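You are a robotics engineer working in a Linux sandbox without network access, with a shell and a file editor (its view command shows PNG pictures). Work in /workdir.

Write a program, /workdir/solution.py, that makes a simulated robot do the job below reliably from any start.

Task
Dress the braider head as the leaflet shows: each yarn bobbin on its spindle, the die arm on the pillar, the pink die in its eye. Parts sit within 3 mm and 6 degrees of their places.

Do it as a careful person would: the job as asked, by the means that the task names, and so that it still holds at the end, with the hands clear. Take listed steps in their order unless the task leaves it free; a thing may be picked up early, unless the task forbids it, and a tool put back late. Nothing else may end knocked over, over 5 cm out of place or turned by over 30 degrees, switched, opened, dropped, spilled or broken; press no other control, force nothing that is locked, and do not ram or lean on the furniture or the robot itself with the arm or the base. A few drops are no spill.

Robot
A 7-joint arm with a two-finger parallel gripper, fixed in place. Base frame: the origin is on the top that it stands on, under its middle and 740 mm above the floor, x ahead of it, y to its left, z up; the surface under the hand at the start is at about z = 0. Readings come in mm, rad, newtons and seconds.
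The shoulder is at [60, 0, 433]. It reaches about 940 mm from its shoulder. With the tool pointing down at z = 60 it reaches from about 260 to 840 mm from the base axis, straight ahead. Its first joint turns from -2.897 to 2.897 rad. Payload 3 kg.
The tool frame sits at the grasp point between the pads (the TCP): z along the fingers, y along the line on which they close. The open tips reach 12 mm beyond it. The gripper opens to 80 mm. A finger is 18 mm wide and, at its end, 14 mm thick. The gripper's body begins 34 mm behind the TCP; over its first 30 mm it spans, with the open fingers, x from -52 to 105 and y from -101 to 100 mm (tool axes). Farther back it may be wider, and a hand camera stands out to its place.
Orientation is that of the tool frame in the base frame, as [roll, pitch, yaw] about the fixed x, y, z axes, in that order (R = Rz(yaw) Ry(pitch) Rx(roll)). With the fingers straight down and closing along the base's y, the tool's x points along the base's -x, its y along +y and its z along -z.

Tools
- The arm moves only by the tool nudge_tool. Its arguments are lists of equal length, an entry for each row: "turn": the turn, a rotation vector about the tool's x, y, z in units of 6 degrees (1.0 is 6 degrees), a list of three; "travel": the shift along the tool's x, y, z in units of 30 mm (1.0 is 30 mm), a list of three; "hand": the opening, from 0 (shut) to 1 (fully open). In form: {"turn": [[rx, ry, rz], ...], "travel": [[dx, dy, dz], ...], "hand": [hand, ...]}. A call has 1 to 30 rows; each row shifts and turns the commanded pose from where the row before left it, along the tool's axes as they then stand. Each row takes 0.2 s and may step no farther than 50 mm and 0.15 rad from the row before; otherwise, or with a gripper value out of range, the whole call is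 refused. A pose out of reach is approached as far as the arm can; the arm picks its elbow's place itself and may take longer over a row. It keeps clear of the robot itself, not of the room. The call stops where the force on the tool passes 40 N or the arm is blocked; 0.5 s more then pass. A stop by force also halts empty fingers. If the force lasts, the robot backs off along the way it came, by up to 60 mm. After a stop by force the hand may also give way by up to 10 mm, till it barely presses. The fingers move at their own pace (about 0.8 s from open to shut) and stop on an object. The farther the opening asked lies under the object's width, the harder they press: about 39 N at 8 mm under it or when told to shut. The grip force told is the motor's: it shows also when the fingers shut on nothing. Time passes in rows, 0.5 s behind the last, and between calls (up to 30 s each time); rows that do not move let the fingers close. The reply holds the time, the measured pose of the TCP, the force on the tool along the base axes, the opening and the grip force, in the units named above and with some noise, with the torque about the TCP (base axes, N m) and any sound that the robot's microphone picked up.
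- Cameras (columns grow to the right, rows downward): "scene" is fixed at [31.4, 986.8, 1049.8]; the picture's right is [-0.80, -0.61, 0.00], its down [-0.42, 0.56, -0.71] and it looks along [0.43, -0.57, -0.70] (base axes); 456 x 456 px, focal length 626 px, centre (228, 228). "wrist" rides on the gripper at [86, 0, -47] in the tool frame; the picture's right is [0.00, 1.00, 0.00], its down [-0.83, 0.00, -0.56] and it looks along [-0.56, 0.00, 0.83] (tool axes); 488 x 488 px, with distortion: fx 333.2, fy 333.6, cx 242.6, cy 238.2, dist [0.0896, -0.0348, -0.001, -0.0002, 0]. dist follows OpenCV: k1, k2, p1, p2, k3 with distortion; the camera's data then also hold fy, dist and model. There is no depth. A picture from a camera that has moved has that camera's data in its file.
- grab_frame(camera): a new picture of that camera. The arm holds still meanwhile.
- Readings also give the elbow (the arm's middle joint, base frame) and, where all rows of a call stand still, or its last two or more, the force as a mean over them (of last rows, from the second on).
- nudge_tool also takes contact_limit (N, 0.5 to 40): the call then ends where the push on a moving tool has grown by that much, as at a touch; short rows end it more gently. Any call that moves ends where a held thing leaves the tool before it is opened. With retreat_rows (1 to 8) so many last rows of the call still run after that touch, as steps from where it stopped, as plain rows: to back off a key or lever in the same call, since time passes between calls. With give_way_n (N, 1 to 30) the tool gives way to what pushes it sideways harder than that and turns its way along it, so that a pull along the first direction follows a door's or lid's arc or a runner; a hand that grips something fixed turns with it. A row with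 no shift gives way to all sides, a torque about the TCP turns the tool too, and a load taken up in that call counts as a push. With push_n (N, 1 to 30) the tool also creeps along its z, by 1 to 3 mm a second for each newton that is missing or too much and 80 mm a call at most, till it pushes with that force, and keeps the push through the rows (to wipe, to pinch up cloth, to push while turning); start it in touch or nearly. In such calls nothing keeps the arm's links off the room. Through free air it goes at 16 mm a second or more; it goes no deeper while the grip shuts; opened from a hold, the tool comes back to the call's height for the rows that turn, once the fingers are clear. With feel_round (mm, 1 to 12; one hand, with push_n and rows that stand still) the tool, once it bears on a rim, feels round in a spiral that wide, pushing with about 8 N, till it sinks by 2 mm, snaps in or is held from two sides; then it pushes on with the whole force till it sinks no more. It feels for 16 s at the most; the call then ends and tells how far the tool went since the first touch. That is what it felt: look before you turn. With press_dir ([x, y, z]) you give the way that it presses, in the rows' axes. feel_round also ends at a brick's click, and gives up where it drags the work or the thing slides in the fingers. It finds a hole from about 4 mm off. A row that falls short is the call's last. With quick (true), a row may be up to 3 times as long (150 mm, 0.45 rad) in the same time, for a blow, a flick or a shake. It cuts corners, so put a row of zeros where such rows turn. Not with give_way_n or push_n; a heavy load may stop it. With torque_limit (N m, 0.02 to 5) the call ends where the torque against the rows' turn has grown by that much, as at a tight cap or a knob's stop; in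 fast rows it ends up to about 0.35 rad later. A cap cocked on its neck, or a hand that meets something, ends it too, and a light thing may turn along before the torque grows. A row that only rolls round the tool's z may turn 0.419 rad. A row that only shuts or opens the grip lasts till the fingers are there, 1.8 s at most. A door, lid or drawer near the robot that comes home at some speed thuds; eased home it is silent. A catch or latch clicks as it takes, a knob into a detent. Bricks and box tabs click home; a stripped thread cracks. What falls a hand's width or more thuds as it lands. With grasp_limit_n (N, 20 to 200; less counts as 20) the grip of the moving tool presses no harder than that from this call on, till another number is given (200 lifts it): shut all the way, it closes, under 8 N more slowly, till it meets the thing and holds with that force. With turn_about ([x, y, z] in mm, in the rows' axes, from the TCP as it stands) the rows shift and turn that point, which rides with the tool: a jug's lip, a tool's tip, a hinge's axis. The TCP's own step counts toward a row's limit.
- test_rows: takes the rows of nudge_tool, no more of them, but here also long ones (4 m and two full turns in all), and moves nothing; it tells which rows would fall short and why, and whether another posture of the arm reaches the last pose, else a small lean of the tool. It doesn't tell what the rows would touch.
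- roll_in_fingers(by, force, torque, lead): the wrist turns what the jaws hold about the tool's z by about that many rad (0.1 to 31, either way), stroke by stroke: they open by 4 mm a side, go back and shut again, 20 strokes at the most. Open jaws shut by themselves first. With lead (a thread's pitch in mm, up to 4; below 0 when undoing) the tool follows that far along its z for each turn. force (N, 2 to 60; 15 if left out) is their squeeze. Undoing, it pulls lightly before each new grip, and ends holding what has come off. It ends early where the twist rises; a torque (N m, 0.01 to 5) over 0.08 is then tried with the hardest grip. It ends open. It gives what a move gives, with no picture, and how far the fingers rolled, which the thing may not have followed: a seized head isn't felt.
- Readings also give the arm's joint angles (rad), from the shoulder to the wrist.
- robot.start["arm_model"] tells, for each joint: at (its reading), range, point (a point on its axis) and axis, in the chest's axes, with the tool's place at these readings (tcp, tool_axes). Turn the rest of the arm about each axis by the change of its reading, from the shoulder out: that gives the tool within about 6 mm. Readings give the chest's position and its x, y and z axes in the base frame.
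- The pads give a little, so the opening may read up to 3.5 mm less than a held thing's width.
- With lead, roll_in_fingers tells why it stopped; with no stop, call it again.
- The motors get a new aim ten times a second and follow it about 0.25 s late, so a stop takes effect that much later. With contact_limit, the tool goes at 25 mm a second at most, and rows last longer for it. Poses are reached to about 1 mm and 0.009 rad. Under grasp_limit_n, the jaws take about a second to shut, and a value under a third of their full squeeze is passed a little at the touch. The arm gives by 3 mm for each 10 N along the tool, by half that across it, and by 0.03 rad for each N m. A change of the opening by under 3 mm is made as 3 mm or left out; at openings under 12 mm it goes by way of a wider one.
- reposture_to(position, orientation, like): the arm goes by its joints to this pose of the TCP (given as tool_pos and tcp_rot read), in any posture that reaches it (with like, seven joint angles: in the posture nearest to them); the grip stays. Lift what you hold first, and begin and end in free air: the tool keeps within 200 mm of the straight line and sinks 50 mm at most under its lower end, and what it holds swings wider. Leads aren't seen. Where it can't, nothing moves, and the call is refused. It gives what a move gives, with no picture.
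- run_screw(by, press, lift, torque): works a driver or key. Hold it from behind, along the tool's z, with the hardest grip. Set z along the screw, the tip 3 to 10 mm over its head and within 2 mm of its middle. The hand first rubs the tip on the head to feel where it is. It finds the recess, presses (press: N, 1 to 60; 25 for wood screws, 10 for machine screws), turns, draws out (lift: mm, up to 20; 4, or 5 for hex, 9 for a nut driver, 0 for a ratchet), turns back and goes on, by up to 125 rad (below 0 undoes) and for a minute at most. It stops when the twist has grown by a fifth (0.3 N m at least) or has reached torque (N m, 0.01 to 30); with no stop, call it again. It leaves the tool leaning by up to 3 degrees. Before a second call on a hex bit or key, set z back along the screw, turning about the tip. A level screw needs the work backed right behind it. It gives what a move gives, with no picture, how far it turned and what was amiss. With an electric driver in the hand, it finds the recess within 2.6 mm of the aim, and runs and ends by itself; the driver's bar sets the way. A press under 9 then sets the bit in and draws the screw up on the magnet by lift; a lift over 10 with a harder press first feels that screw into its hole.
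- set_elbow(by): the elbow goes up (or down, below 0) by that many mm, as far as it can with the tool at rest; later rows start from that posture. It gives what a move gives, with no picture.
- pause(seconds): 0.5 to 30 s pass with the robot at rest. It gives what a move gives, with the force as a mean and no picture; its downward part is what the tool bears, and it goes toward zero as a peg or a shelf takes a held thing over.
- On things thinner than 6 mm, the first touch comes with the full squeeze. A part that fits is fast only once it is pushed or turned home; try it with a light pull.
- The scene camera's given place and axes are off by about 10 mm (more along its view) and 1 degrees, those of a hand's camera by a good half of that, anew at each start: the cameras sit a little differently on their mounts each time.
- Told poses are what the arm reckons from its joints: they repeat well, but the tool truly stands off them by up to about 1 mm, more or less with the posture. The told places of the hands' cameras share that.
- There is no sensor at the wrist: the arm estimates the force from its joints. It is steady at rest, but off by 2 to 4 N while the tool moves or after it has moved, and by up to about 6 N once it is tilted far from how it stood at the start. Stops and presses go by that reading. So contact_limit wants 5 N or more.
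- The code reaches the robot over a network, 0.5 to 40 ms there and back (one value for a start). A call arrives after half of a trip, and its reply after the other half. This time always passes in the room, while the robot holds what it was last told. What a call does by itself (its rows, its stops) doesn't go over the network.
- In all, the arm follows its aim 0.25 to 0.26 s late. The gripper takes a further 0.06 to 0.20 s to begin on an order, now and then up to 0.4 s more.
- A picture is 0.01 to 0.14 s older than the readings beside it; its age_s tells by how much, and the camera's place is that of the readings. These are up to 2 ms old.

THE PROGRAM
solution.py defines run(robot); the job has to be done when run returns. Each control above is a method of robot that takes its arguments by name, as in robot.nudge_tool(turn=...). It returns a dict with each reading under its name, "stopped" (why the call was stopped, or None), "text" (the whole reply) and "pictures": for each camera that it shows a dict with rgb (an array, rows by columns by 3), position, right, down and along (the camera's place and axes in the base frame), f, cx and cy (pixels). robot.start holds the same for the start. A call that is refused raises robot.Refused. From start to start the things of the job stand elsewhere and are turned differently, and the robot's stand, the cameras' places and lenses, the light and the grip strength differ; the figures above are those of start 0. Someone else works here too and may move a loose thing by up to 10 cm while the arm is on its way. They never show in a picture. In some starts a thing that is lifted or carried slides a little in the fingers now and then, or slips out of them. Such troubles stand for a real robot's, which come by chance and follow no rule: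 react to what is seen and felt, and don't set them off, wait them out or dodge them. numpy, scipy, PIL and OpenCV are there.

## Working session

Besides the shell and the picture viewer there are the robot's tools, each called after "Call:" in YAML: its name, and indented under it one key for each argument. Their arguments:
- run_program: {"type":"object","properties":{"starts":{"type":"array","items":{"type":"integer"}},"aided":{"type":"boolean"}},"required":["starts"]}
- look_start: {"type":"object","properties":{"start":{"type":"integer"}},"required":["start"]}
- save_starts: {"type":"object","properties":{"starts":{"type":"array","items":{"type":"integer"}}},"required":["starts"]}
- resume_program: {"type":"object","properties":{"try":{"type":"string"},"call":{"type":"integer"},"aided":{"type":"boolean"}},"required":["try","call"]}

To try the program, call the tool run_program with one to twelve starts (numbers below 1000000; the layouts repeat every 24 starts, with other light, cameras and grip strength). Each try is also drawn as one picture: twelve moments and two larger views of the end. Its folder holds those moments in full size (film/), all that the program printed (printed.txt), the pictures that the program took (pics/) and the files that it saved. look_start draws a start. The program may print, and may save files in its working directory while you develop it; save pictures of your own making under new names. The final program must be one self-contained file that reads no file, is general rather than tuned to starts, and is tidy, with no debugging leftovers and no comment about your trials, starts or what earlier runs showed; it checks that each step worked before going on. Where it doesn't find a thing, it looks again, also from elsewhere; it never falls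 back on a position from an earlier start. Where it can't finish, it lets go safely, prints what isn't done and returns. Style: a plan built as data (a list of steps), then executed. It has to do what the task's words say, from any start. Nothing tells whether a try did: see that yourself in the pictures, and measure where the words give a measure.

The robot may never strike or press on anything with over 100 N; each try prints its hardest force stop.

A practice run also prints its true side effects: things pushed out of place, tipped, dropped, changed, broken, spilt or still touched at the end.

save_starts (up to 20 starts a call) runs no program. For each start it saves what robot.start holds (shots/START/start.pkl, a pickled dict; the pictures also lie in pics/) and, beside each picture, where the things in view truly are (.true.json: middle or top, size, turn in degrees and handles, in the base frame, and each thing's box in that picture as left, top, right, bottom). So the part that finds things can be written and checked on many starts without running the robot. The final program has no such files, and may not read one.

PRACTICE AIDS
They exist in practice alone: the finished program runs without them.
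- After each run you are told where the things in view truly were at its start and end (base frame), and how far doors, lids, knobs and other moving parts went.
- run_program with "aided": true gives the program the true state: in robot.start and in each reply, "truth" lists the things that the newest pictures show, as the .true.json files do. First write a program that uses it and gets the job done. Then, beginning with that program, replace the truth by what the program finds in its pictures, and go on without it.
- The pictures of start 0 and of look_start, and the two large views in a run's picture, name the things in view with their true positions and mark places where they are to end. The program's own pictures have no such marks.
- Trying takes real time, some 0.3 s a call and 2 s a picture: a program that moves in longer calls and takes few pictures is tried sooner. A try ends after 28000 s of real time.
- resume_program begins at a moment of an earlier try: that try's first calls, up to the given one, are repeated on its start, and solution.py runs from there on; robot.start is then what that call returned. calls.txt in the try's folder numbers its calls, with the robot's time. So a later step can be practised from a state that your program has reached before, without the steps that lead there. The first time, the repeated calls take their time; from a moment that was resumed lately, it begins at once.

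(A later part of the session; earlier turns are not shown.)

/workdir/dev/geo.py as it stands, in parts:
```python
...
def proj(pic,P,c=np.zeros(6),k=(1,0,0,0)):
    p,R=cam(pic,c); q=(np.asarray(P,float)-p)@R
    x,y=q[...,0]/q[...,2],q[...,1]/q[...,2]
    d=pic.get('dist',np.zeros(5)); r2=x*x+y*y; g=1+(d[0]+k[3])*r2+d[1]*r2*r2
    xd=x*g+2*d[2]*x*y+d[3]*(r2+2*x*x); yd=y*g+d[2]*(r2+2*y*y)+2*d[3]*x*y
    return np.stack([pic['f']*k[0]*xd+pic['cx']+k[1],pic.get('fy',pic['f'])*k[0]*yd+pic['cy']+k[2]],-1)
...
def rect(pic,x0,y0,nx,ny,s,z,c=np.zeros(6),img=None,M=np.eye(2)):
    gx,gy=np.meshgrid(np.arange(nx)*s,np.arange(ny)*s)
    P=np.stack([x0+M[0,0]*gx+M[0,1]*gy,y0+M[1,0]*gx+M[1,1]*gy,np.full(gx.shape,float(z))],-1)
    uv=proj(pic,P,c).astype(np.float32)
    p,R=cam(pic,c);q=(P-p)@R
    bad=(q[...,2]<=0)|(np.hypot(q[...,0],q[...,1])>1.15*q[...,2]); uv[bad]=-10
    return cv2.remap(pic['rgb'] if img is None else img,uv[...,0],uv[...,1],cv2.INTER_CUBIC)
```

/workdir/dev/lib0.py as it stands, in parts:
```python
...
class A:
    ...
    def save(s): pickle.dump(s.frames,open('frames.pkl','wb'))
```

Call:
run_program:
  starts: [0,3,4,7,8,10]
  aided: true

```text
start 0: the program ran to its end; ended at 25 s after 21 calls; force stops 0; side effects: none; picture: runs/005_start0/film.png
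truly, at the start (base frame, mm): yarn bobbin middle [905.0, 156.0, 35.0], turned -1.0 degrees; yarn bobbin middle [638.0, 104.0, 35.0], turned 150.0 degrees; yarn bobbin middle [605.0, 218.0, 35.0], turned 27.0 degrees; yarn bobbin middle [725.0, 329.0, 35.0], turned -136.0 degrees; yarn bobbin middle [492.0, 325.0, 35.0], turned -171.0 degrees; yarn bobbin middle [778.0, 147.0, 35.0], turned -34.0 degrees; yarn bobbin middle [592.0, 291.0, 35.0], turned -97.0 degrees; yarn bobbin middle [277.0, 328.0, 35.0], turned -95.0 degrees; die arm middle [309.0, -48.0, 12.0], turned -8.0 degrees; braiding die middle [201.0, 175.0, 14.0], turned 7.0 degrees
truly, at the end (base frame, mm): yarn bobbin middle [905.0, 156.0, 35.0], turned -1.0 degrees; yarn bobbin middle [638.0, 104.0, 35.0], turned 150.0 degrees; yarn bobbin middle [605.0, 218.0, 35.0], turned 27.0 degrees; yarn bobbin middle [725.0, 329.0, 35.0], turned -136.0 degrees; yarn bobbin middle [492.0, 325.0, 35.0], turned -171.0 degrees; yarn bobbin middle [778.0, 147.0, 35.0], turned -34.0 degrees; yarn bobbin middle [592.0, 291.0, 35.0], turned -97.0 degrees; yarn bobbin middle [277.0, 328.0, 35.0], turned -95.0 degrees; die arm middle [309.0, -48.0, 12.0], turned -8.0 degrees; braiding die middle [201.0, 175.0, 14.0], turned 7.0 degrees
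go [524.9 192.4 330. ] err [0.3 0.  0.6] [0. 0. 0.] F [-1.2, -0.7, -0.1] o 80.1 0.0 None [0.351, 0.005, 0.04, 2.344, 0.0, 0.792, 0.393]
go [451.061 178.435 330.   ] err [-0.561  0.265  0.2  ] [ 0.621  2.116 -1.149] F [1.2, -1.2, -0.2] o 80.1 0.0 None [0.365, 0.038, 0.065, 2.251, 0.0, 1.292, 0.002]
go [441.516 139.605 285.   ] err [-0.016  0.095 -0.1  ] [ 2.161 -0.438 -4.805] F [1.0, -1.7, 2.1] o 80.1 0.0 None [0.248, -0.091, -0.03, 2.592, 0.564, 0.857, 0.859]
go [390.988 228.817 285.   ] err [-0.188  0.083  0.1  ] [-5.301 -4.841  1.875] F [0.5, -3.9, 0.1] o 80.1 0.1 None [0.316, -0.185, 0.305, 2.704, 0.086, 0.616, 1.6]
go [381.717 146.794 285.   ] err [0.283 0.506 0.1  ] [1.554 0.417 1.387] F [1.1, -0.3, 0.0] o 80.1 0.1 None [0.419, -0.284, 0.01, 2.793, 0.009, 0.719, -0.007]
go [455.491 102.366 285.   ] err [ 0.109 -0.066 -0.1  ] [ 1.491 -3.269 -0.271] F [-0.4, 0.4, -0.1] o 80.1 0.1 None [0.522, -0.164, -0.279, 2.686, -0.077, 0.613, -1.689]
go [412.931 195.643 285.   ] err [-0.031  0.757  0.8  ] [-2.907 -4.89  -2.745] F [-0.3, 0.9, -1.1] o 80.1 0.1 None [0.565, -0.113, 0.073, 2.62, -0.595, 0.826, -0.906]
go [397.357 153.931 285.   ] err [-0.157  0.569 -0.4  ] [-3.912 -3.626  0.565] F [0.9, -0.6, 0.7] o 80.1 0.1 None [0.63, -0.291, -0.473, 2.971, -1.061, 0.019, -2.368]
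go [490.634 196.491 285.   ] err [-0.134  0.609 -0.1  ] [ 3.269  1.491 -0.068] F [0.1, -0.1, -0.4] o 80.1 0.1 None [1.365, 0.026, -0.934, 2.477, 0.04, 0.649, -3.171]
go [454.853 103.766 400.   ] err [0.247 0.334 0.   ] [ 2.045 -0.793 -1.996] F [0.6, 0.4, -1.1] o 80.1 0.1 None [0.902, -0.464, -0.557, 2.559, -0.485, 1.031, -1.342]
go [362.766 138.147 400.   ] err [ 0.034  0.253 -0.6  ] [ 4.683 -1.753 -4.092] F [0.5, -0.6, -1.5] o 80.1 0.0 None [0.71, -0.553, -0.267, 2.648, -0.134, 1.206, 0.127]

start 3: the program ran to its end; ended at 26 s after 21 calls; force stops 0; side effects: none; picture: runs/005_start3/film.png
truly, at the start (base frame, mm): yarn bobbin middle [366.0, -215.0, 35.0], turned 93.0 degrees; yarn bobbin middle [568.0, -639.0, 35.0], turned -134.0 degrees; yarn bobbin middle [126.0, -353.0, 35.0], turned 52.0 degrees; yarn bobbin middle [641.0, -542.0, 35.0], turned -16.0 degrees; yarn bobbin middle [329.0, -139.0, 35.0], turned -44.0 degrees; yarn bobbin middle [486.0, -491.0, 35.0], turned 161.0 degrees; yarn bobbin middle [484.0, -699.0, 35.0], turned 49.0 degrees; yarn bobbin middle [235.0, -142.0, 35.0], turned -138.0 degrees; die arm middle [66.0, -284.0, 12.0], turned -20.0 degrees; braiding die middle [265.0, -52.0, 14.0], turned -157.0 degrees
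truly, at the end (base frame, mm): yarn bobbin middle [366.0, -215.0, 35.0], turned 93.0 degrees; yarn bobbin middle [568.0, -639.0, 35.0], turned -134.0 degrees; yarn bobbin middle [126.0, -353.0, 35.0], turned 52.0 degrees; yarn bobbin middle [641.0, -542.0, 35.0], turned -16.0 degrees; yarn bobbin middle [329.0, -139.0, 35.0], turned -44.0 degrees; yarn bobbin middle [486.0, -491.0, 35.0], turned 161.0 degrees; yarn bobbin middle [484.0, -699.0, 35.0], turned 49.0 degrees; yarn bobbin middle [235.0, -142.0, 35.0], turned -138.0 degrees; die arm middle [66.0, -284.0, 12.0], turned -20.0 degrees; braiding die middle [265.0, -52.0, 14.0], turned -157.0 degrees
go [ 414.6 -251.8  330. ] err [-0.6 -0.1 -0.1] [0. 0. 0.] F [-0.3, -1.8, 0.1] o 80.0 0.2 None [0.25, -0.288, -0.878, 2.562, -0.316, 0.791, -0.382]
go [ 336.54  -404.745  330.   ] err [-0.64  -0.555  0.3  ] [-0.916 -4.57  -2.702] F [0.8, -1.3, 0.1] o 80.0 0.0 None [-0.003, 0.374, -1.042, 2.025, 0.281, 1.381, -0.232]
go [ 296.651 -401.96   285.   ] err [ 0.149  0.46  -0.6  ] [ 2.313  2.316 -3.142] F [-0.6, -2.5, 1.1] o 80.0 0.2 None [0.143, 0.269, -1.321, 2.372, 0.813, 1.033, 0.723]
go [ 375.943 -336.961  285.   ] err [0.457 0.261 0.6  ] [-1.295  4.106 -4.663] F [-0.9, -1.1, -0.8] o 80.0 0.1 None [0.785, 0.492, -1.573, 2.47, 0.703, 0.81, 1.141]
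go [ 293.54 -341.81  285.  ] err [ 0.66 -0.49  0.  ] [3.837 4.546 0.954] F [0.1, -0.5, -0.2] o 80.0 0.0 None [1.03, 0.253, -1.972, 2.59, 0.335, 0.775, -0.248]
go [ 262.341 -422.079  285.   ] err [ 0.759 -0.521  0.1  ] [ 5.225 -1.268  3.207] F [-0.2, 0.7, 0.1] o 80.0 0.0 None [0.948, -0.009, -2.072, 2.489, -0.009, 0.651, -1.721]
go [ 346.996 -364.239  285.   ] err [ 0.304 -0.361  0.1  ] [-1.568 -0.262 -0.127] F [-1.6, -1.1, -0.2] o 80.0 0.0 None [1.222, -0.106, -2.005, 2.423, -0.698, 0.895, -0.874]
go [ 303.239 -356.004  285.   ] err [ 0.161 -0.096  0.7  ] [ 0.458 -3.628  0.924] F [0.3, -2.2, 2.3] o 80.0 0.0 None [2.033, 0.134, -2.896, 2.861, 0.454, -0.028, -3.484]
go [ 361.079 -440.659  285.   ] err [ 0.621 -0.541  0.3  ] [ 1.986  0.638 -0.597] F [-0.7, -0.4, -0.2] o 80.0 0.0 None [1.478, -0.222, -2.449, 2.26, -0.213, 0.724, -2.99]
go [ 263.611 -421.211  400.   ] err [ 0.189 -0.289  0.6  ] [ 3.224  1.552 -3.423] F [-0.1, -1.6, -0.2] o 80.0 0.0 None [1.311, 0.283, -2.403, 2.396, 0.021, 0.937, -1.719]
go [ 281.789 -324.611  400.   ] err [ 0.311 -0.189 -0.3  ] [-2.691 -2.324 -0.259] F [-1.1, -2.3, 1.2] o 80.0 0.1 None [1.208, 0.541, -2.25, 2.461, 0.403, 1.248, -0.353]

start 4: the program ran to its end; ended at 23 s after 21 calls; force stops 0; side effects: none; picture: runs/005_start4/film.png
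truly, at the start (base frame, mm): yarn bobbin middle [710.0, 113.0, 35.0], turned 43.0 degrees; yarn bobbin middle [624.0, 308.0, 35.0], turned 157.0 degrees; yarn bobbin middle [231.0, 277.0, 35.0], turned 60.0 degrees; yarn bobbin middle [805.0, 114.0, 35.0], turned 54.0 degrees; yarn bobbin middle [291.0, 124.0, 35.0], turned -149.0 degrees; yarn bobbin middle [675.0, 238.0, 35.0], turned -124.0 degrees; yarn bobbin middle [804.0, 190.0, 35.0], turned 112.0 degrees; yarn bobbin middle [447.0, 322.0, 35.0], turned -22.0 degrees; die arm middle [340.0, 10.0, 12.0], turned -79.0 degrees; braiding die middle [359.0, 152.0, 14.0], turned -161.0 degrees; braider leaflet middle [709.0, -111.0, 133.0], turned -164.0 degrees
truly, at the end (base frame, mm): yarn bobbin middle [710.0, 113.0, 35.0], turned 43.0 degrees; yarn bobbin middle [624.0, 308.0, 35.0], turned 157.0 degrees; yarn bobbin middle [231.0, 277.0, 35.0], turned 60.0 degrees; yarn bobbin middle [805.0, 114.0, 35.0], turned 54.0 degrees; yarn bobbin middle [291.0, 124.0, 35.0], turned -149.0 degrees; yarn bobbin middle [675.0, 238.0, 35.0], turned -124.0 degrees; yarn bobbin middle [804.0, 190.0, 35.0], turned 112.0 degrees; yarn bobbin middle [447.0, 322.0, 35.0], turned -22.0 degrees; die arm middle [340.0, 10.0, 12.0], turned -79.0 degrees; braiding die middle [359.0, 152.0, 14.0], turned -161.0 degrees
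go [496.9 121.7 330. ] err [-0.4 -0.6 -0.4] [0. 0. 0.] F [-0.7, 0.4, -0.6] o 79.9 0.0 None [0.239, -0.133, 0.031, 2.51, 0.003, 0.764, 0.265]
go [512.114 151.766 330.   ] err [-0.614 -0.766  0.2  ] [3.191 0.73  4.213] F [0.4, 0.3, 0.2] o 79.9 0.1 None [0.269, 0.164, 0.056, 2.084, -0.007, 1.33, 0.0]
go [498.582 114.139 285.   ] err [ 0.118 -0.339 -0.3  ] [ 1.676  0.327 -1.097] F [-0.6, 1.0, -0.1] o 79.9 0.1 None [0.18, 0.031, -0.047, 2.442, 0.56, 0.88, 0.885]
go [457.608 208.124 285.   ] err [-0.108  0.076  0.6  ] [-1.31  -4.494  2.081] F [-1.3, 1.4, -1.1] o 79.9 0.1 None [0.325, -0.052, 0.159, 2.559, 0.009, 0.63, 1.634]
go [439.855 127.51  285.   ] err [ 0.145 -0.01   0.   ] [ 1.909 -0.691  4.593] F [0.4, 0.6, -0.1] o 79.9 0.0 None [0.328, -0.147, -0.005, 2.649, 0.002, 0.724, -0.007]
go [508.608  75.649 285.   ] err [-0.308 -0.049  0.1  ] [ 0.508 -1.509  1.935] F [-1.1, 2.0, -1.5] o 79.9 0.1 None [0.33, -0.035, -0.162, 2.539, -0.01, 0.635, -1.723]
go [475.981 172.847 285.   ] err [0.119 0.353 0.3  ] [-1.875 -5.965 -0.693] F [-1.1, 0.5, -1.1] o 79.9 0.1 None [0.463, 0.007, 0.051, 2.477, -0.6, 0.836, -0.932]
go [456.153 132.981 285.   ] err [-0.553  0.219  0.2  ] [ 3.617 -0.538  5.659] F [-0.8, 2.1, -1.9] o 79.9 0.1 None [0.6, -0.168, -0.456, 2.873, -0.735, -0.017, -2.599]
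go [553.351 165.608 285.   ] err [ 0.349  0.092 -0.1  ] [ 1.817  5.883 -0.871] F [0.2, 2.1, 0.4] o 79.9 0.1 None [1.051, 0.185, -0.726, 2.307, 0.194, 0.71, -3.279]
go [508.119  77.108 400.   ] err [ 0.181 -0.008  0.5  ] [ 2.572 -2.873 -4.444] F [-1.9, 0.9, -0.9] o 79.9 0.1 None [0.86, -0.304, -0.611, 2.426, -0.415, 0.995, -1.388]
go [420.108 120.881 400.   ] err [-0.208  0.319  0.   ] [-1.596 -6.372  0.345] F [0.6, 1.6, 0.0] o 79.9 0.0 None [0.696, -0.401, -0.351, 2.517, -0.138, 1.18, 0.122]

start 7: the program ran to its end; ended at 23 s after 21 calls; force stops 0; side effects: none; picture: runs/005_start7/film.png
truly, at the start (base frame, mm): yarn bobbin middle [416.0, 428.0, 35.0], turned 130.0 degrees; yarn bobbin middle [846.0, 338.0, 35.0], turned 32.0 degrees; yarn bobbin middle [319.0, 448.0, 35.0], turned 37.0 degrees; yarn bobbin middle [598.0, 200.0, 35.0], turned 92.0 degrees; yarn bobbin middle [34.0, 319.0, 35.0], turned 61.0 degrees; yarn bobbin middle [514.0, 415.0, 35.0], turned -159.0 degrees; yarn bobbin middle [591.0, 434.0, 35.0], turned -66.0 degrees; yarn bobbin middle [219.0, 459.0, 35.0], turned -67.0 degrees; die arm middle [190.0, 336.0, 12.0], turned 62.0 degrees; braiding die middle [243.0, 222.0, 14.0], turned -178.0 degrees
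truly, at the end (base frame, mm): yarn bobbin middle [416.0, 428.0, 35.0], turned 130.0 degrees; yarn bobbin middle [846.0, 338.0, 35.0], turned 32.0 degrees; yarn bobbin middle [319.0, 448.0, 35.0], turned 37.0 degrees; yarn bobbin middle [598.0, 200.0, 35.0], turned 92.0 degrees; yarn bobbin middle [34.0, 319.0, 35.0], turned 61.0 degrees; yarn bobbin middle [514.0, 415.0, 35.0], turned -159.0 degrees; yarn bobbin middle [591.0, 434.0, 35.0], turned -66.0 degrees; yarn bobbin middle [219.0, 459.0, 35.0], turned -67.0 degrees; die arm middle [190.0, 336.0, 12.0], turned 62.0 degrees; braiding die middle [243.0, 222.0, 14.0], turned -178.0 degrees
go [302.5 364.4 330. ] err [0.1 0.2 0.3] [0. 0. 0.] F [-1.0, 1.3, 1.7] o 80.2 0.1 None [0.923, -0.178, 0.061, 2.559, 0.016, 0.761, 0.972]
go [409.142 258.387 330.   ] err [ 0.758 -0.187  0.7  ] [ 7.254 -1.255  1.133] F [-2.0, 1.0, -2.2] o 80.2 0.0 None [0.789, 0.049, -0.155, 2.238, 0.01, 1.288, -0.012]
go [407.864 218.421 285.   ] err [0.036 0.279 0.5  ] [ 2.551  4.166 -4.496] F [-2.1, 0.3, -0.4] o 80.2 0.1 None [0.654, -0.082, -0.225, 2.578, 0.546, 0.855, 0.876]
go [339.921 295.206 285.   ] err [-0.221 -0.306  0.2  ] [-2.685 -4.509  1.831] F [1.8, 0.6, 0.5] o 80.2 0.1 None [0.71, -0.166, 0.106, 2.691, 0.021, 0.614, 1.644]
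go [347.874 213.044 285.   ] err [-0.974  0.356 -0.2  ] [2.829 0.523 3.258] F [-1.6, 1.6, -0.4] o 80.2 0.0 None [0.826, -0.278, -0.199, 2.78, -0.082, 0.721, 0.058]
go [429.262 184.894 285.   ] err [0.138 0.906 0.3  ] [ 0.949 -1.279  1.686] F [-2.2, 1.7, -0.3] o 80.2 0.1 None [0.995, -0.169, -0.548, 2.669, -0.152, 0.621, -1.635]
go [368.271 267.307 285.   ] err [-0.271  0.393 -0.1  ] [ 2.198 -2.426 -3.796] F [2.0, -1.7, 0.9] o 80.2 0.1 None [1.037, -0.101, -0.194, 2.606, -0.621, 0.834, -0.89]
go [361.693 223.271 285.   ] err [-0.193  0.629 -0.7  ] [3.608 0.595 1.411] F [0.2, 2.2, 1.4] o 80.2 0.1 None [0.983, -0.291, -0.63, 2.939, -1.159, 0.044, -2.293]
go [444.106 284.262 285.   ] err [-0.306  0.738  0.5  ] [ 2.888  2.137 -0.11 ] F [-1.1, -0.2, 0.7] o 80.2 0.0 None [1.822, 0.068, -1.176, 2.459, 0.108, 0.66, -3.218]
go [428.347 186.13  400.   ] err [ 0.053 -0.63  -0.4  ] [ 3.298  3.164 -1.415] F [-0.6, 2.1, -1.2] o 80.2 0.0 None [1.239, -0.485, -0.677, 2.539, -0.541, 1.058, -1.299]
go [331.13  200.653 400.   ] err [0.27  0.047 0.   ] [ 1.628 -3.189 -2.415] F [0.5, 1.5, -0.1] o 80.2 0.1 None [1.023, -0.553, -0.367, 2.632, -0.185, 1.211, 0.171]

start 8: the program ran to its end; ended at 24 s after 21 calls; force stops 0; side effects: none; picture: runs/005_start8/film.png
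truly, at the start (base frame, mm): yarn bobbin middle [809.0, -394.0, 35.0], turned -159.0 degrees; yarn bobbin middle [630.0, -173.0, 35.0], turned 117.0 degrees; yarn bobbin middle [348.0, -31.0, 35.0], turned 101.0 degrees; yarn bobbin middle [743.0, -514.0, 35.0], turned 73.0 degrees; yarn bobbin middle [311.0, 153.0, 35.0], turned 128.0 degrees; yarn bobbin middle [438.0, -357.0, 35.0], turned -106.0 degrees; yarn bobbin middle [746.0, -317.0, 35.0], turned 133.0 degrees; yarn bobbin middle [274.0, 52.0, 35.0], turned 75.0 degrees; die arm middle [151.0, -200.0, 12.0], turned -30.0 degrees; braiding die middle [255.0, 107.0, 14.0], turned 138.0 degrees; braider leaflet middle [300.0, -601.0, 133.0], turned 132.0 degrees
truly, at the end (base frame, mm): yarn bobbin middle [809.0, -394.0, 35.0], turned -159.0 degrees; yarn bobbin middle [630.0, -173.0, 35.0], turned 117.0 degrees; yarn bobbin middle [348.0, -31.0, 35.0], turned 101.0 degrees; yarn bobbin middle [743.0, -514.0, 35.0], turned 73.0 degrees; yarn bobbin middle [311.0, 153.0, 35.0], turned 128.0 degrees; yarn bobbin middle [438.0, -357.0, 35.0], turned -106.0 degrees; yarn bobbin middle [746.0, -317.0, 35.0], turned 133.0 degrees; yarn bobbin middle [274.0, 52.0, 35.0], turned 75.0 degrees; die arm middle [151.0, -200.0, 12.0], turned -30.0 degrees; braiding die middle [255.0, 107.0, 14.0], turned 138.0 degrees
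go [ 409.5 -334.7  330. ] err [ 0.5  0.2 -0.2] [0. 0. 0.] F [2.1, 0.6, 0.1] o 80.0 0.0 None [-0.75, -0.047, -0.014, 2.41, 0.0, 0.778, -0.763]
go [ 445.25  -168.012  330.   ] err [-0.05   0.312  0.   ] [-5.18   0.809  1.012] F [1.3, -0.1, 1.7] o 80.0 0.1 None [-0.572, 0.01, 0.164, 2.286, -0.005, 1.279, 0.005]
go [ 409.977 -186.846  285.   ] err [-0.677  0.246 -0.2  ] [ 0.147  1.474 -3.146] F [1.7, -1.2, -1.2] o 80.0 0.1 None [-0.661, -0.117, 0.037, 2.621, 0.569, 0.86, 0.848]
go [442.616 -89.652 285.   ] err [-0.016  0.252  0.1  ] [-2.403 -0.872 -0.817] F [1.2, -0.4, 0.6] o 80.0 0.2 None [-0.642, -0.223, 0.438, 2.733, 0.161, 0.616, 1.55]
go [ 375.383 -137.542  285.   ] err [0.217 0.242 0.5  ] [3.744 4.623 0.508] F [0.7, -0.3, 1.0] o 80.0 0.0 None [-0.485, -0.316, 0.082, 2.819, 0.04, 0.731, -0.03]
go [ 391.6   -222.121  285.   ] err [-0.1    0.121  0.   ] [ 1.203 -2.256  6.039] F [1.1, -1.4, 0.8] o 80.0 0.1 None [-0.339, -0.192, -0.264, 2.714, -0.082, 0.614, -1.696]
go [ 432.586 -128.141  285.   ] err [0.314 0.241 0.1  ] [-3.556 -3.976  1.408] F [-0.9, -0.4, 0.6] o 80.0 0.1 None [-0.302, -0.141, 0.105, 2.653, -0.588, 0.812, -0.909]
go [ 391.141 -144.414  285.   ] err [-0.141  0.514 -0.8  ] [-1.161 -1.312 -3.007] F [1.5, -2.6, -1.4] o 80.0 0.1 None [-0.262, -0.319, -0.433, 3.005, -1.037, 0.01, -2.396]
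go [ 485.121 -185.4    285.   ] err [0.779 0.9   0.5  ] [4.092 0.406 4.24 ] F [0.3, -1.2, 0.4] o 80.0 0.1 None [0.417, -0.014, -0.827, 2.506, -0.012, 0.646, -3.136]
go [ 392.215 -220.711  400.   ] err [-0.215  0.311  0.6  ] [ 2.603 -2.858 -5.686] F [0.1, -0.2, 0.5] o 80.0 0.0 None [-0.038, -0.478, -0.466, 2.59, -0.447, 1.023, -1.37]
go [ 356.289 -129.215  400.   ] err [ 0.311  0.315 -0.3  ] [-1.842 -5.233  0.582] F [-0.1, -0.9, 1.3] o 80.0 0.0 None [-0.239, -0.576, -0.164, 2.674, -0.087, 1.21, 0.08]

start 10: the program ran to its end; ended at 25 s after 21 calls; force stops 0; side effects: none; picture: runs/005_start10/film.png
truly, at the start (base frame, mm): yarn bobbin middle [705.0, -349.0, 35.0], turned 124.0 degrees; yarn bobbin middle [612.0, -219.0, 35.0], turned -169.0 degrees; yarn bobbin middle [167.0, -272.0, 35.0], turned 47.0 degrees; yarn bobbin middle [679.0, -250.0, 35.0], turned -104.0 degrees; yarn bobbin middle [482.0, -30.0, 35.0], turned 3.0 degrees; yarn bobbin middle [430.0, -393.0, 35.0], turned -25.0 degrees; yarn bobbin middle [786.0, -348.0, 35.0], turned 42.0 degrees; yarn bobbin middle [345.0, 103.0, 35.0], turned 109.0 degrees; die arm middle [244.0, 46.0, 12.0], turned -106.0 degrees; braiding die middle [243.0, 196.0, 14.0], turned 128.0 degrees
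truly, at the end (base frame, mm): yarn bobbin middle [705.0, -349.0, 35.0], turned 124.0 degrees; yarn bobbin middle [612.0, -219.0, 35.0], turned -169.0 degrees; yarn bobbin middle [167.0, -272.0, 35.0], turned 47.0 degrees; yarn bobbin middle [679.0, -250.0, 35.0], turned -104.0 degrees; yarn bobbin middle [482.0, -30.0, 35.0], turned 3.0 degrees; yarn bobbin middle [430.0, -393.0, 35.0], turned -25.0 degrees; yarn bobbin middle [786.0, -348.0, 35.0], turned 42.0 degrees; yarn bobbin middle [345.0, 103.0, 35.0], turned 109.0 degrees; die arm middle [244.0, 46.0, 12.0], turned -106.0 degrees; braiding die middle [243.0, 196.0, 14.0], turned 128.0 degrees
go [476.9 -86.6 330. ] err [-0.4  0.  -0.4] [0. 0. 0.] F [-1.3, 0.0, -0.2] o 79.9 0.0 None [0.202, -0.23, -0.415, 2.595, -0.136, 0.764, -0.105]
go [ 486.54  -217.514  330.   ] err [-0.34   0.414  0.5  ] [ 1.236  1.242 -0.267] F [-0.4, -0.8, 1.5] o 79.9 0.0 None [0.059, 0.199, -0.552, 2.073, 0.091, 1.339, -0.077]
go [ 450.196 -234.188  285.   ] err [-0.496 -0.212 -0.4  ] [ 4.367 -4.308 -4.589] F [1.6, 0.5, 0.5] o 79.9 0.0 None [-0.009, 0.044, -0.656, 2.436, 0.595, 0.89, 0.862]
go [ 488.636 -139.138  285.   ] err [-0.036  0.138 -0.1  ] [-3.954 -4.432 -1.481] F [-1.0, -0.4, 0.1] o 79.9 0.0 None [0.127, -0.051, -0.443, 2.553, -0.04, 0.628, 1.672]
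go [ 418.637 -182.887  285.   ] err [0.363 0.187 0.   ] [ 3.074 -1.853  6.671] F [-0.7, 0.3, 0.6] o 79.9 0.1 None [0.183, -0.176, -0.672, 2.639, -0.161, 0.735, 0.112]
go [ 429.725 -268.29   285.   ] err [0.475 0.39  0.1  ] [ 1.059 -2.327  0.371] F [-0.6, -0.7, -1.1] o 79.9 0.0 None [0.262, -0.044, -0.894, 2.531, -0.054, 0.637, -1.688]
go [ 476.303 -176.952  285.   ] err [-0.503  0.052 -0.3  ] [-1.189 -3.05  -2.11 ] F [-0.2, -1.0, 0.1] o 79.9 0.0 None [0.368, 0.016, -0.653, 2.473, -0.583, 0.831, -0.944]
go [ 433.952 -190.697  285.   ] err [0.448 0.597 0.3  ] [-0.131 -7.417  2.105] F [0.4, 0.1, 0.9] o 79.9 0.1 None [0.328, -0.225, -1.04, 2.796, -1.192, 0.08, -2.238]
go [ 525.29  -237.275  285.   ] err [0.31  0.675 0.1  ] [-0.528  0.27  -3.424] F [0.1, -0.4, 0.6] o 79.9 0.1 None [1.461, -0.403, -1.923, 2.283, -0.545, 0.791, -2.756]
go [ 430.424 -266.919  400.   ] err [-0.324  0.019 -0.1  ] [-2.924 -4.69  -1.655] F [-0.5, -0.6, 0.8] o 79.9 0.1 None [0.351, -0.382, -0.874, 2.41, -0.545, 1.045, -1.29]
go [ 400.081 -173.424  400.   ] err [ 0.019  0.224 -0.1  ] [-4.762 -1.528 -4.399] F [-1.8, -0.8, 1.1] o 79.9 0.1 None [0.133, -0.44, -0.567, 2.506, -0.234, 1.197, 0.211]
```

```bash
cd /workdir; cat > /tmp/t.py <<'EOF'
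import sys; sys.path.insert(0,'dev')
from geo import *
from PIL import Image,ImageDraw
F=[f['pic'] for f in pickle.load(open('runs/004_start1/frames.pkl','rb'))]
c=np.array([-2.803,2.063,-5.082,-0.0054,0.009,0.004]);H=np.array([210.794,-459.631])
W=Image.new('RGB',(1800,900))
for n,z in enumerate([36,46]):
    I=np.array([rect(F[k],H[0]-135,H[1]+135,900,900,.3,z,c,M=np.diag([1,-1])) for k in range(11)])
    W.paste(Image.fromarray(np.clip(np.median(I,0)*1.5,0,255).astype(np.uint8)),(900*n,0))
W.save('/tmp/a.png')
EOF
python /tmp/t.py
```

```text
(no output)
```

View /tmp/a.png

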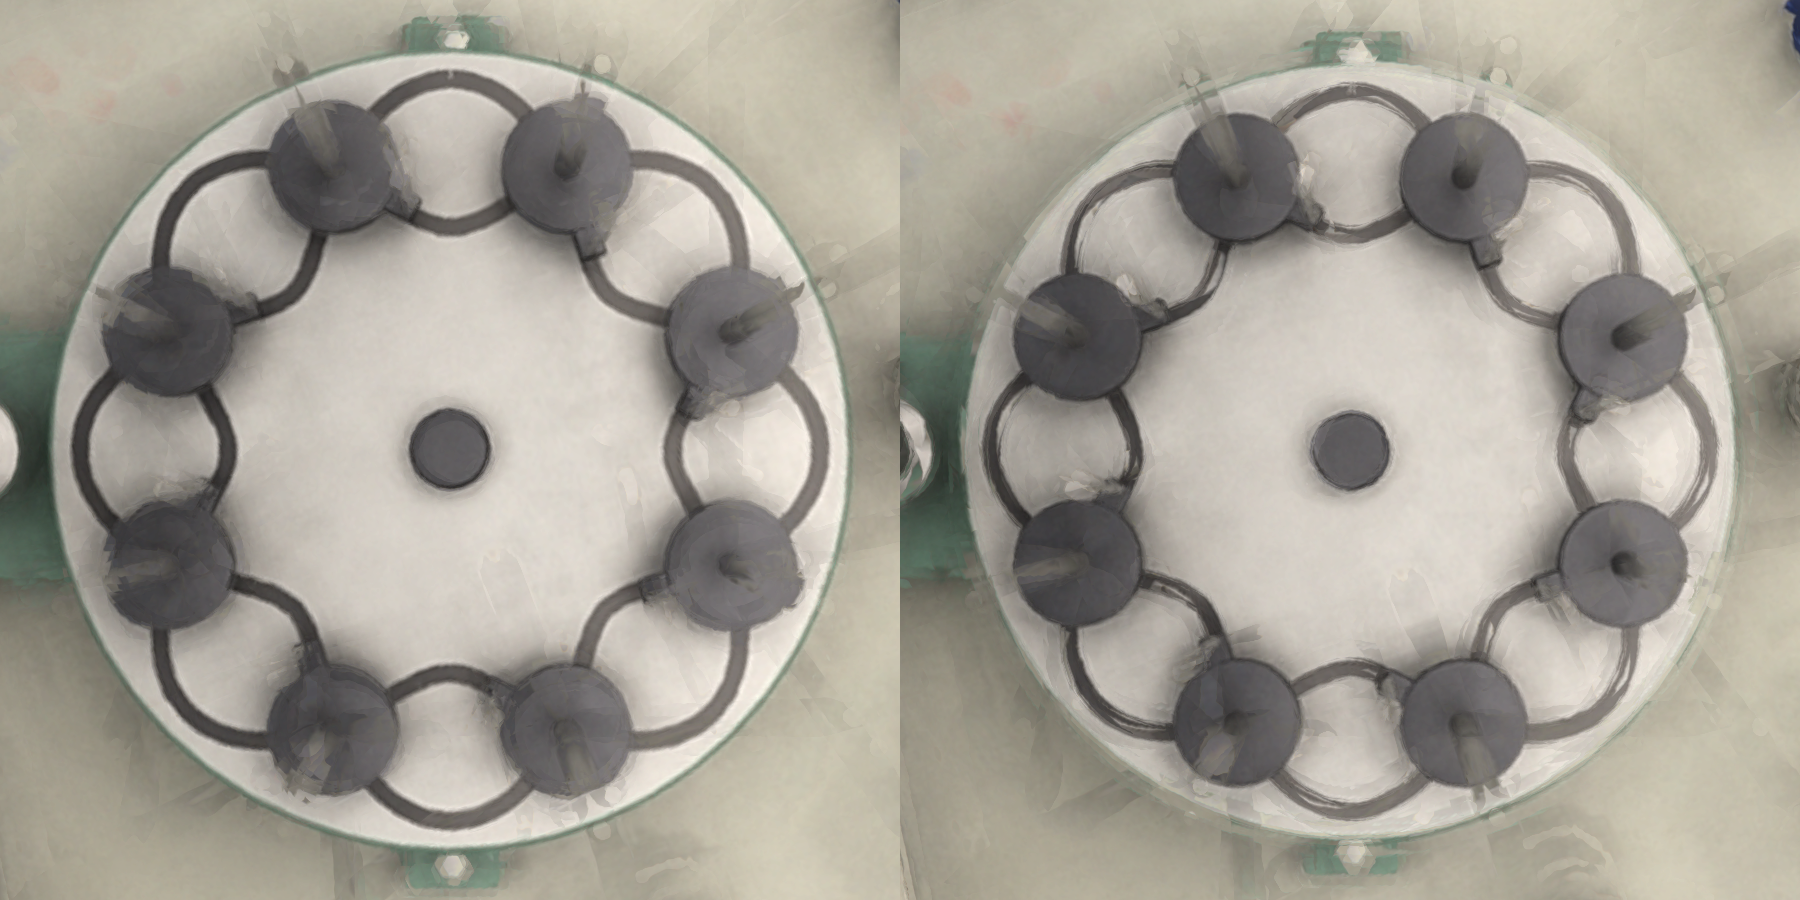

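```bash
cd /workdir; cat > dev/fitgeo.py <<'EOF'
import sys,json; sys.path.insert(0,'dev')
from geo import *
from PIL import Image,ImageDraw
HE=pickle.load(open('dev/heads.pkl','rb'))
def head(pic,c0,span=90):
    s=2.;m=span+130;x0,y0=c0[0]-m,c0[1]-m;nx=ny=int(2*m/s)
    g=np.log(pic['rgb'].astype(np.float32).mean(2)+8)
    G=rect(pic,x0,y0,nx,ny,s,44,img=g); G[G<1]=np.nan
    B=cv2.GaussianBlur(G,(0,0),3.5)
    def sh(I,r,a): return np.roll(I,(-int(round(r*np.sin(a)/s)),-int(round(r*np.cos(a)/s))),(0,1))
    inner=np.median([sh(B,36,a) for a in np.arange(8)*np.pi/4],0)
    best=[]
    for ph in np.radians(np.arange(0,45,2.5)):
        sc=0
        for a in ph+np.arange(8)*np.pi/4:
            sc=sc+np.nan_to_num(np.clip(np.minimum(inner,sh(B,88,a+np.pi/8)+.2)-sh(B,88,a),-.3,.9))
        best.append(sc+3*np.nan_to_num(np.clip(inner-B,-.3,.9)))
    best=np.array(best);i=np.unravel_index(best.argmax(),best.shape)
    return x0+i[2]*s,y0+i[1]*s,i[0]*2.5
def probe(pic,img,P,Q,c,k,reach,kind):
    a=proj(pic,P,c,k);T=np.cross(Q-P,[0,0,1.]);t=proj(pic,P+T*.5,c,k)-a;n=np.c_[t[:,1],-t[:,0]];n/=np.linalg.norm(n,axis=1)[:,None]
    sc=((proj(pic,Q,c,k)-a)*n).sum(1);n*=np.sign(sc)[:,None]
    s=np.arange(-reach-8,reach+8.01,.5);uv=(a[:,None]+s[None,:,None]*n[:,None]).astype(np.float32)
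    pr=cv2.remap(img,uv[...,0],uv[...,1],cv2.INTER_CUBIC,borderValue=np.nan)
    r=ndi.gaussian_filter1d(pr,4,axis=1,order=2,truncate=3.5)*16 if kind=='r' else ndi.gaussian_filter1d(pr,1.6,axis=1,order=1)*4
    r=np.nan_to_num(r[:,16:-16]);i=r.argmax(1);ok=(i>0)&(i<r.shape[1]-1);i=np.clip(i,1,r.shape[1]-2);j=np.arange(len(i))
    d=r[j,i-1]-2*r[j,i]+r[j,i+1];o=-reach+.5*(i+(r[j,i-1]-r[j,i+1])/(2*np.minimum(d,-1e-9)))
    return a+o[:,None]*n,n,ok&(r[j,i]>(4 if kind=='r' else 10))
def model(h,g):
    R,zp,Rt,A,rd,zd,zt=g[:7]
    th=(np.arange(8)[:,None]*np.pi/4+np.radians(np.linspace(-9,9,7))).ravel();amp=np.tile(np.cos(4*np.radians(np.linspace(-9,9,7))),8)
    P=[];Q=[]
    for sg in (1,-1):
        r=Rt+sg*A*amp;dr=-sg*A*4*np.tile(np.sin(4*np.radians(np.linspace(-9,9,7))),8)
        e=np.c_[np.cos(th+h[2]),np.sin(th+h[2]),0*th];t=np.c_[-e[:,1],e[:,0],0*th];n=e*r[:,None]-t*dr[:,None];n/=np.linalg.norm(n,axis=1)[:,None]
        P.append([h[0],h[1],zp]+e*r[:,None]);Q.append(P[-1]+n)
    a=h[2]+np.pi/8+np.arange(8)*np.pi/4;S=np.c_[h[0]+R*np.cos(a),h[1]+R*np.sin(a),np.full(8,zd)]
    b=np.arange(24)*np.pi/12;e=np.c_[np.cos(b),np.sin(b),0*b]
    D=(S[:,None]+rd*e).reshape(-1,3)
    return np.vstack(P),np.vstack(Q),D,D+np.tile(e,(8,1)),S+[0,0,zt-zd]
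runs={i:[f['pic'] for f in pickle.load(open(f'runs/005_start{i}/frames.pkl','rb'))] for i in (0,3,4,7,8,10)}
runs[1]=[f['pic'] for f in pickle.load(open('runs/004_start1/frames.pkl','rb'))][:11]
g0=np.array([88.7,36,89,22,19,46,124,1,0,0,0])
out={}
for i,F in runs.items():
    hs=np.array([head(F[k],HE[i][:2]) for k in (0,5)])
    h=np.r_[hs[:,:2].mean(0),np.radians(hs[0,2]+22.5+45*np.round((HE[i][2]-hs[0,2]-22.5)/45))]
    G=[f['rgb'].astype(np.float32).mean(2) for f in F];D=[cv2.GaussianBlur(g,(0,0),1.0)-cv2.GaussianBlur(g,(0,0),2.5) for g in G]
    x=np.r_[np.zeros(6),h,g0]
    for it,w in enumerate([14,10,6,4,3,2,2,2]):
        M=model(x[6:9],x[9:]);obs=[]
        for k,f in enumerate(F):
            t=probe(f,G[k],M[0],M[1],x[:6],x[16:],w,'r');d=probe(f,G[k],M[2],M[3],x[:6],x[16:],w,'e')
            v=M[2]-f['position'];d[2][((M[3]-M[2])*v).sum(1)/np.linalg.norm(v,axis=1)<.02]=False
            tips=[]
            if it>2:
              for j,uv in enumerate(proj(f,M[4],x[:6],x[16:])):
                u,v=np.round(uv).astype(int)
                if not(12<u<476 and 12<v<476):continue
                s=D[k][v-w:v+w+1,u-w:u+w+1];ii=np.unravel_index(s.argmax(),s.shape);vv,uu=v-w+ii[0],u-w+ii[1]
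                if s.max()<10: continue
                a,b,c=D[k][vv,uu-1:uu+2];du=(a-c)/(2*(a-2*b+c));a,b,c=D[k][vv-1:vv+2,uu];dv=(a-c)/(2*(a-2*b+c))
                tips.append((j,uu+du,vv+dv))
            obs.append((t,d,np.array(tips).reshape(-1,3)))
        def res(x,parts=False):
            M=model(x[6:9],x[9:]);r=[[],[],[]]
            for f,(t,d,tp) in zip(F,obs):
                r[0].append(((proj(f,M[0],x[:6],x[16:])-t[0])*t[1]).sum(1)[t[2]]);r[1].append(((proj(f,M[2],x[:6],x[16:])-d[0])*d[1]).sum(1)[d[2]])
                r[2].append(2*(proj(f,M[4][tp[:,0].astype(int)],x[:6],x[16:])-tp[:,1:]).ravel())
            r=[np.concatenate(q) for q in r]
            return r if parts else np.concatenate(r)
        free=np.arange(9 if it<5 else (16 if it<7 else 20))
        def fr(y):
            z=x.copy();z[free]=y;return res(z)
        s=least_squares(fr,x[free],loss='cauchy',f_scale=max(.4,w/5),x_scale='jac');x[free]=s.x
        if it==6: out[i]=x.copy()
        if it>=6: print(i,x[:3].round(1),(x[3:6]*1000).round(1),x[6:8].round(1),np.degrees(x[8]).round(2),x[9:].round(3),[(len(q),float(np.median(abs(q)).round(2))) for q in res(x,True)])
print(np.mean([x[9:] for x in out.values()],0))
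pickle.dump(out,open('dev/calib.pkl','wb'))
EOF
time python dev/fitgeo.py
```

```text
0 [6.3 0.5 7.4] [-2.4 -3.4 -7.6] [410.3 162.1] 270.33 [ 88.025  36.403  88.073  22.045  19.006  45.636 123.349   1.      0.      0.      0.   ] [(1087, 0.18), (806, 0.18), (160, 0.38)]
0 [6.3 0.5 6.8] [-0.2 -2.8 -7.6] [410.3 162.1] 270.33 [ 87.95   36.445  87.993  22.005  18.986  45.658 123.334   1.002   0.199  -0.742   0.008] [(1087, 0.19), (806, 0.18), (160, 0.36)]
3 [ 1.3 -0.8 -6.4] [-2.7  2.4 21.2] [ 332.7 -386.8] 224.74 [ 87.674  36.74   87.749  21.971  18.934  46.213 123.382   1.      0.      0.      0.   ] [(1085, 0.18), (786, 0.16), (154, 0.33)]
3 [ 1.4 -0.7 -6.9] [-0.3  1.1 21.4] [ 332.7 -386.8] 224.73 [ 88.077  36.683  88.187  22.056  19.007  46.242 123.608   0.996  -0.45   -0.889   0.01 ] [(1085, 0.18), (786, 0.15), (154, 0.32)]
4 [-1.7  1.4 -8.5] [ -1.    5.7 -22.1] [509.7 163.4] 271.91 [ 87.988  37.485  88.001  22.002  18.869  46.75  124.202   1.      0.      0.      0.   ] [(1093, 0.26), (804, 0.28), (160, 1.09)]
4 [-1.7  1.2 -8. ] [ -0.2   5.3 -22.2] [509.8 163.4] 271.92 [ 88.14   37.523  88.164  22.051  18.909  46.799 124.334   0.997  -0.093  -0.519  -0.005] [(1092, 0.26), (804, 0.28), (160, 1.04)]
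7 [ 0.5 -0.9 13.7] [-1.1  6.8 -2.3] [409.2 263.2] 270.15 [ 87.943  35.492  88.01   22.044  19.025  44.826 122.499   1.      0.      0.      0.   ] [(1059, 0.18), (788, 0.17), (158, 0.41)]
7 [ 0.5 -0.9 13.8] [-3.7  6.7 -2.5] [409.1 263.1] 270.16 [ 87.518  35.452  87.544  21.93   18.917  44.748 122.233   1.005  -0.052   1.081   0.001] [(1057, 0.18), (790, 0.18), (158, 0.44)]
8 [-5.1  4.2 -9.8] [-4.4  4.9  2.2] [ 405.4 -175.5] 224.75 [ 87.715  36.174  87.774  21.925  18.98   45.364 122.973   1.      0.      0.      0.   ] [(1088, 0.17), (797, 0.17), (158, 0.4)]
8 [ -5.1   4.2 -10.2] [-3.3  3.2  3.1] [ 405.4 -175.5] 224.7 [ 87.76   36.165  87.821  21.928  18.99   45.349 122.994   1.     -0.609  -0.386   0.004] [(1088, 0.17), (797, 0.17), (158, 0.41)]
10 [ 0.6 -2.5  7.3] [-5.2  1.9 -9.9] [ 440.  -209.8] 225.39 [ 88.205  36.812  88.262  22.063  19.014  46.17  123.988   1.      0.      0.      0.   ] [(1072, 0.21), (811, 0.2), (158, 0.44)]
10 [ 0.6 -2.5  6.7] [-2.4 -1.1 -9.3] [ 440.1 -209.8] 225.35 [ 87.92   36.843  87.96   21.971  18.968  46.119 123.794   1.005  -1.092  -0.857   0.007] [(1072, 0.21), (813, 0.19), (158, 0.4)]
1 [-2.9  1.6 -6. ] [-7.3  9.7  3.3] [ 210.7 -459.6] 179.97 [ 88.999  36.515  89.074  22.323  19.293  45.933 124.354   1.      0.      0.      0.   ] [(1197, 0.19), (840, 0.13), (176, 0.32)]
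1 [-3.   1.6 -6.6] [-6.9  8.8  3.3] [ 210.7 -459.6] 179.97 [ 88.977  36.494  89.047  22.304  19.283  45.899 124.339   1.002  -0.364  -0.107   0.006] [(1196, 0.19), (840, 0.13), (176, 0.3)]
[ 88.078  36.517  88.135  22.053  19.017  45.842 123.535   1.      0.      0.      0.   ]
real	0m9.903s
user	0m18.924s
sys	0m0.088s
```

```bash
cd /workdir; cat > /tmp/t.py <<'EOF'
import sys; sys.path.insert(0,'dev')
from geo import *
from PIL import Image,ImageDraw
F=[f['pic'] for f in pickle.load(open('runs/004_start1/frames.pkl','rb'))]
c=pickle.load(open('dev/calib.pkl','rb'))[1][:6]
W=Image.new('RGB',(1900,1500));d=ImageDraw.Draw(W)
def put(k,C,ang,z,w,h,s,pos,gain=1.4):
    u=np.array([np.cos(ang),np.sin(ang)]);v=np.array([u[1],-u[0]]);o=np.array(C)-u*w*s/2-v*h*s/2
    I=rect(F[k],o[0],o[1],w,h,s,z,c,M=np.array([u,v]).T)
    W.paste(Image.fromarray(np.clip(I*gain,0,255).astype(np.uint8)),pos)
    for t in range(-100,101,5):
        if abs(t/s)<w/2: d.line([(pos[0]+w/2+t/s,pos[1]+h/2-(6 if t%10 else 12)),(pos[0]+w/2+t/s,pos[1]+h/2)],fill='cyan')
        if abs(t/s)<h/2: d.line([(pos[0]+w/2,pos[1]+h/2+t/s),(pos[0]+w/2+(6 if t%10 else 12),pos[1]+h/2+t/s)],fill='cyan')
    d.text((pos[0]+3,pos[1]+3),f'{k} z={z}',fill='yellow')
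a=np.radians(-114+90)
for n,(k,z) in enumerate([(16,10),(17,10),(18,10),(16,24),(17,24),(18,24)]): put(k,(240,-168),a,z,950,240,.2,(950*(n//3),245*(n%3)))
for n,(k,z) in enumerate([(11,176),(12,176),(13,176),(11,150),(12,150)]): put(k,(63.2,-459.6),0,z,375,375,.125,(380*n,740))
for n,(k,z) in enumerate([(19,28),(20,28),(21,28)]): put(k,(89,-272),0,z,375,375,.125,(380*n,1120))
for n,(k,z) in enumerate([(3,70),(5,70)]): put(k,(376,-437),0,z,375,375,.125,(380*(n+3),1120),1)
W.save('/tmp/a.png')
EOF
python /tmp/t.py
```

```text
(no output)
```

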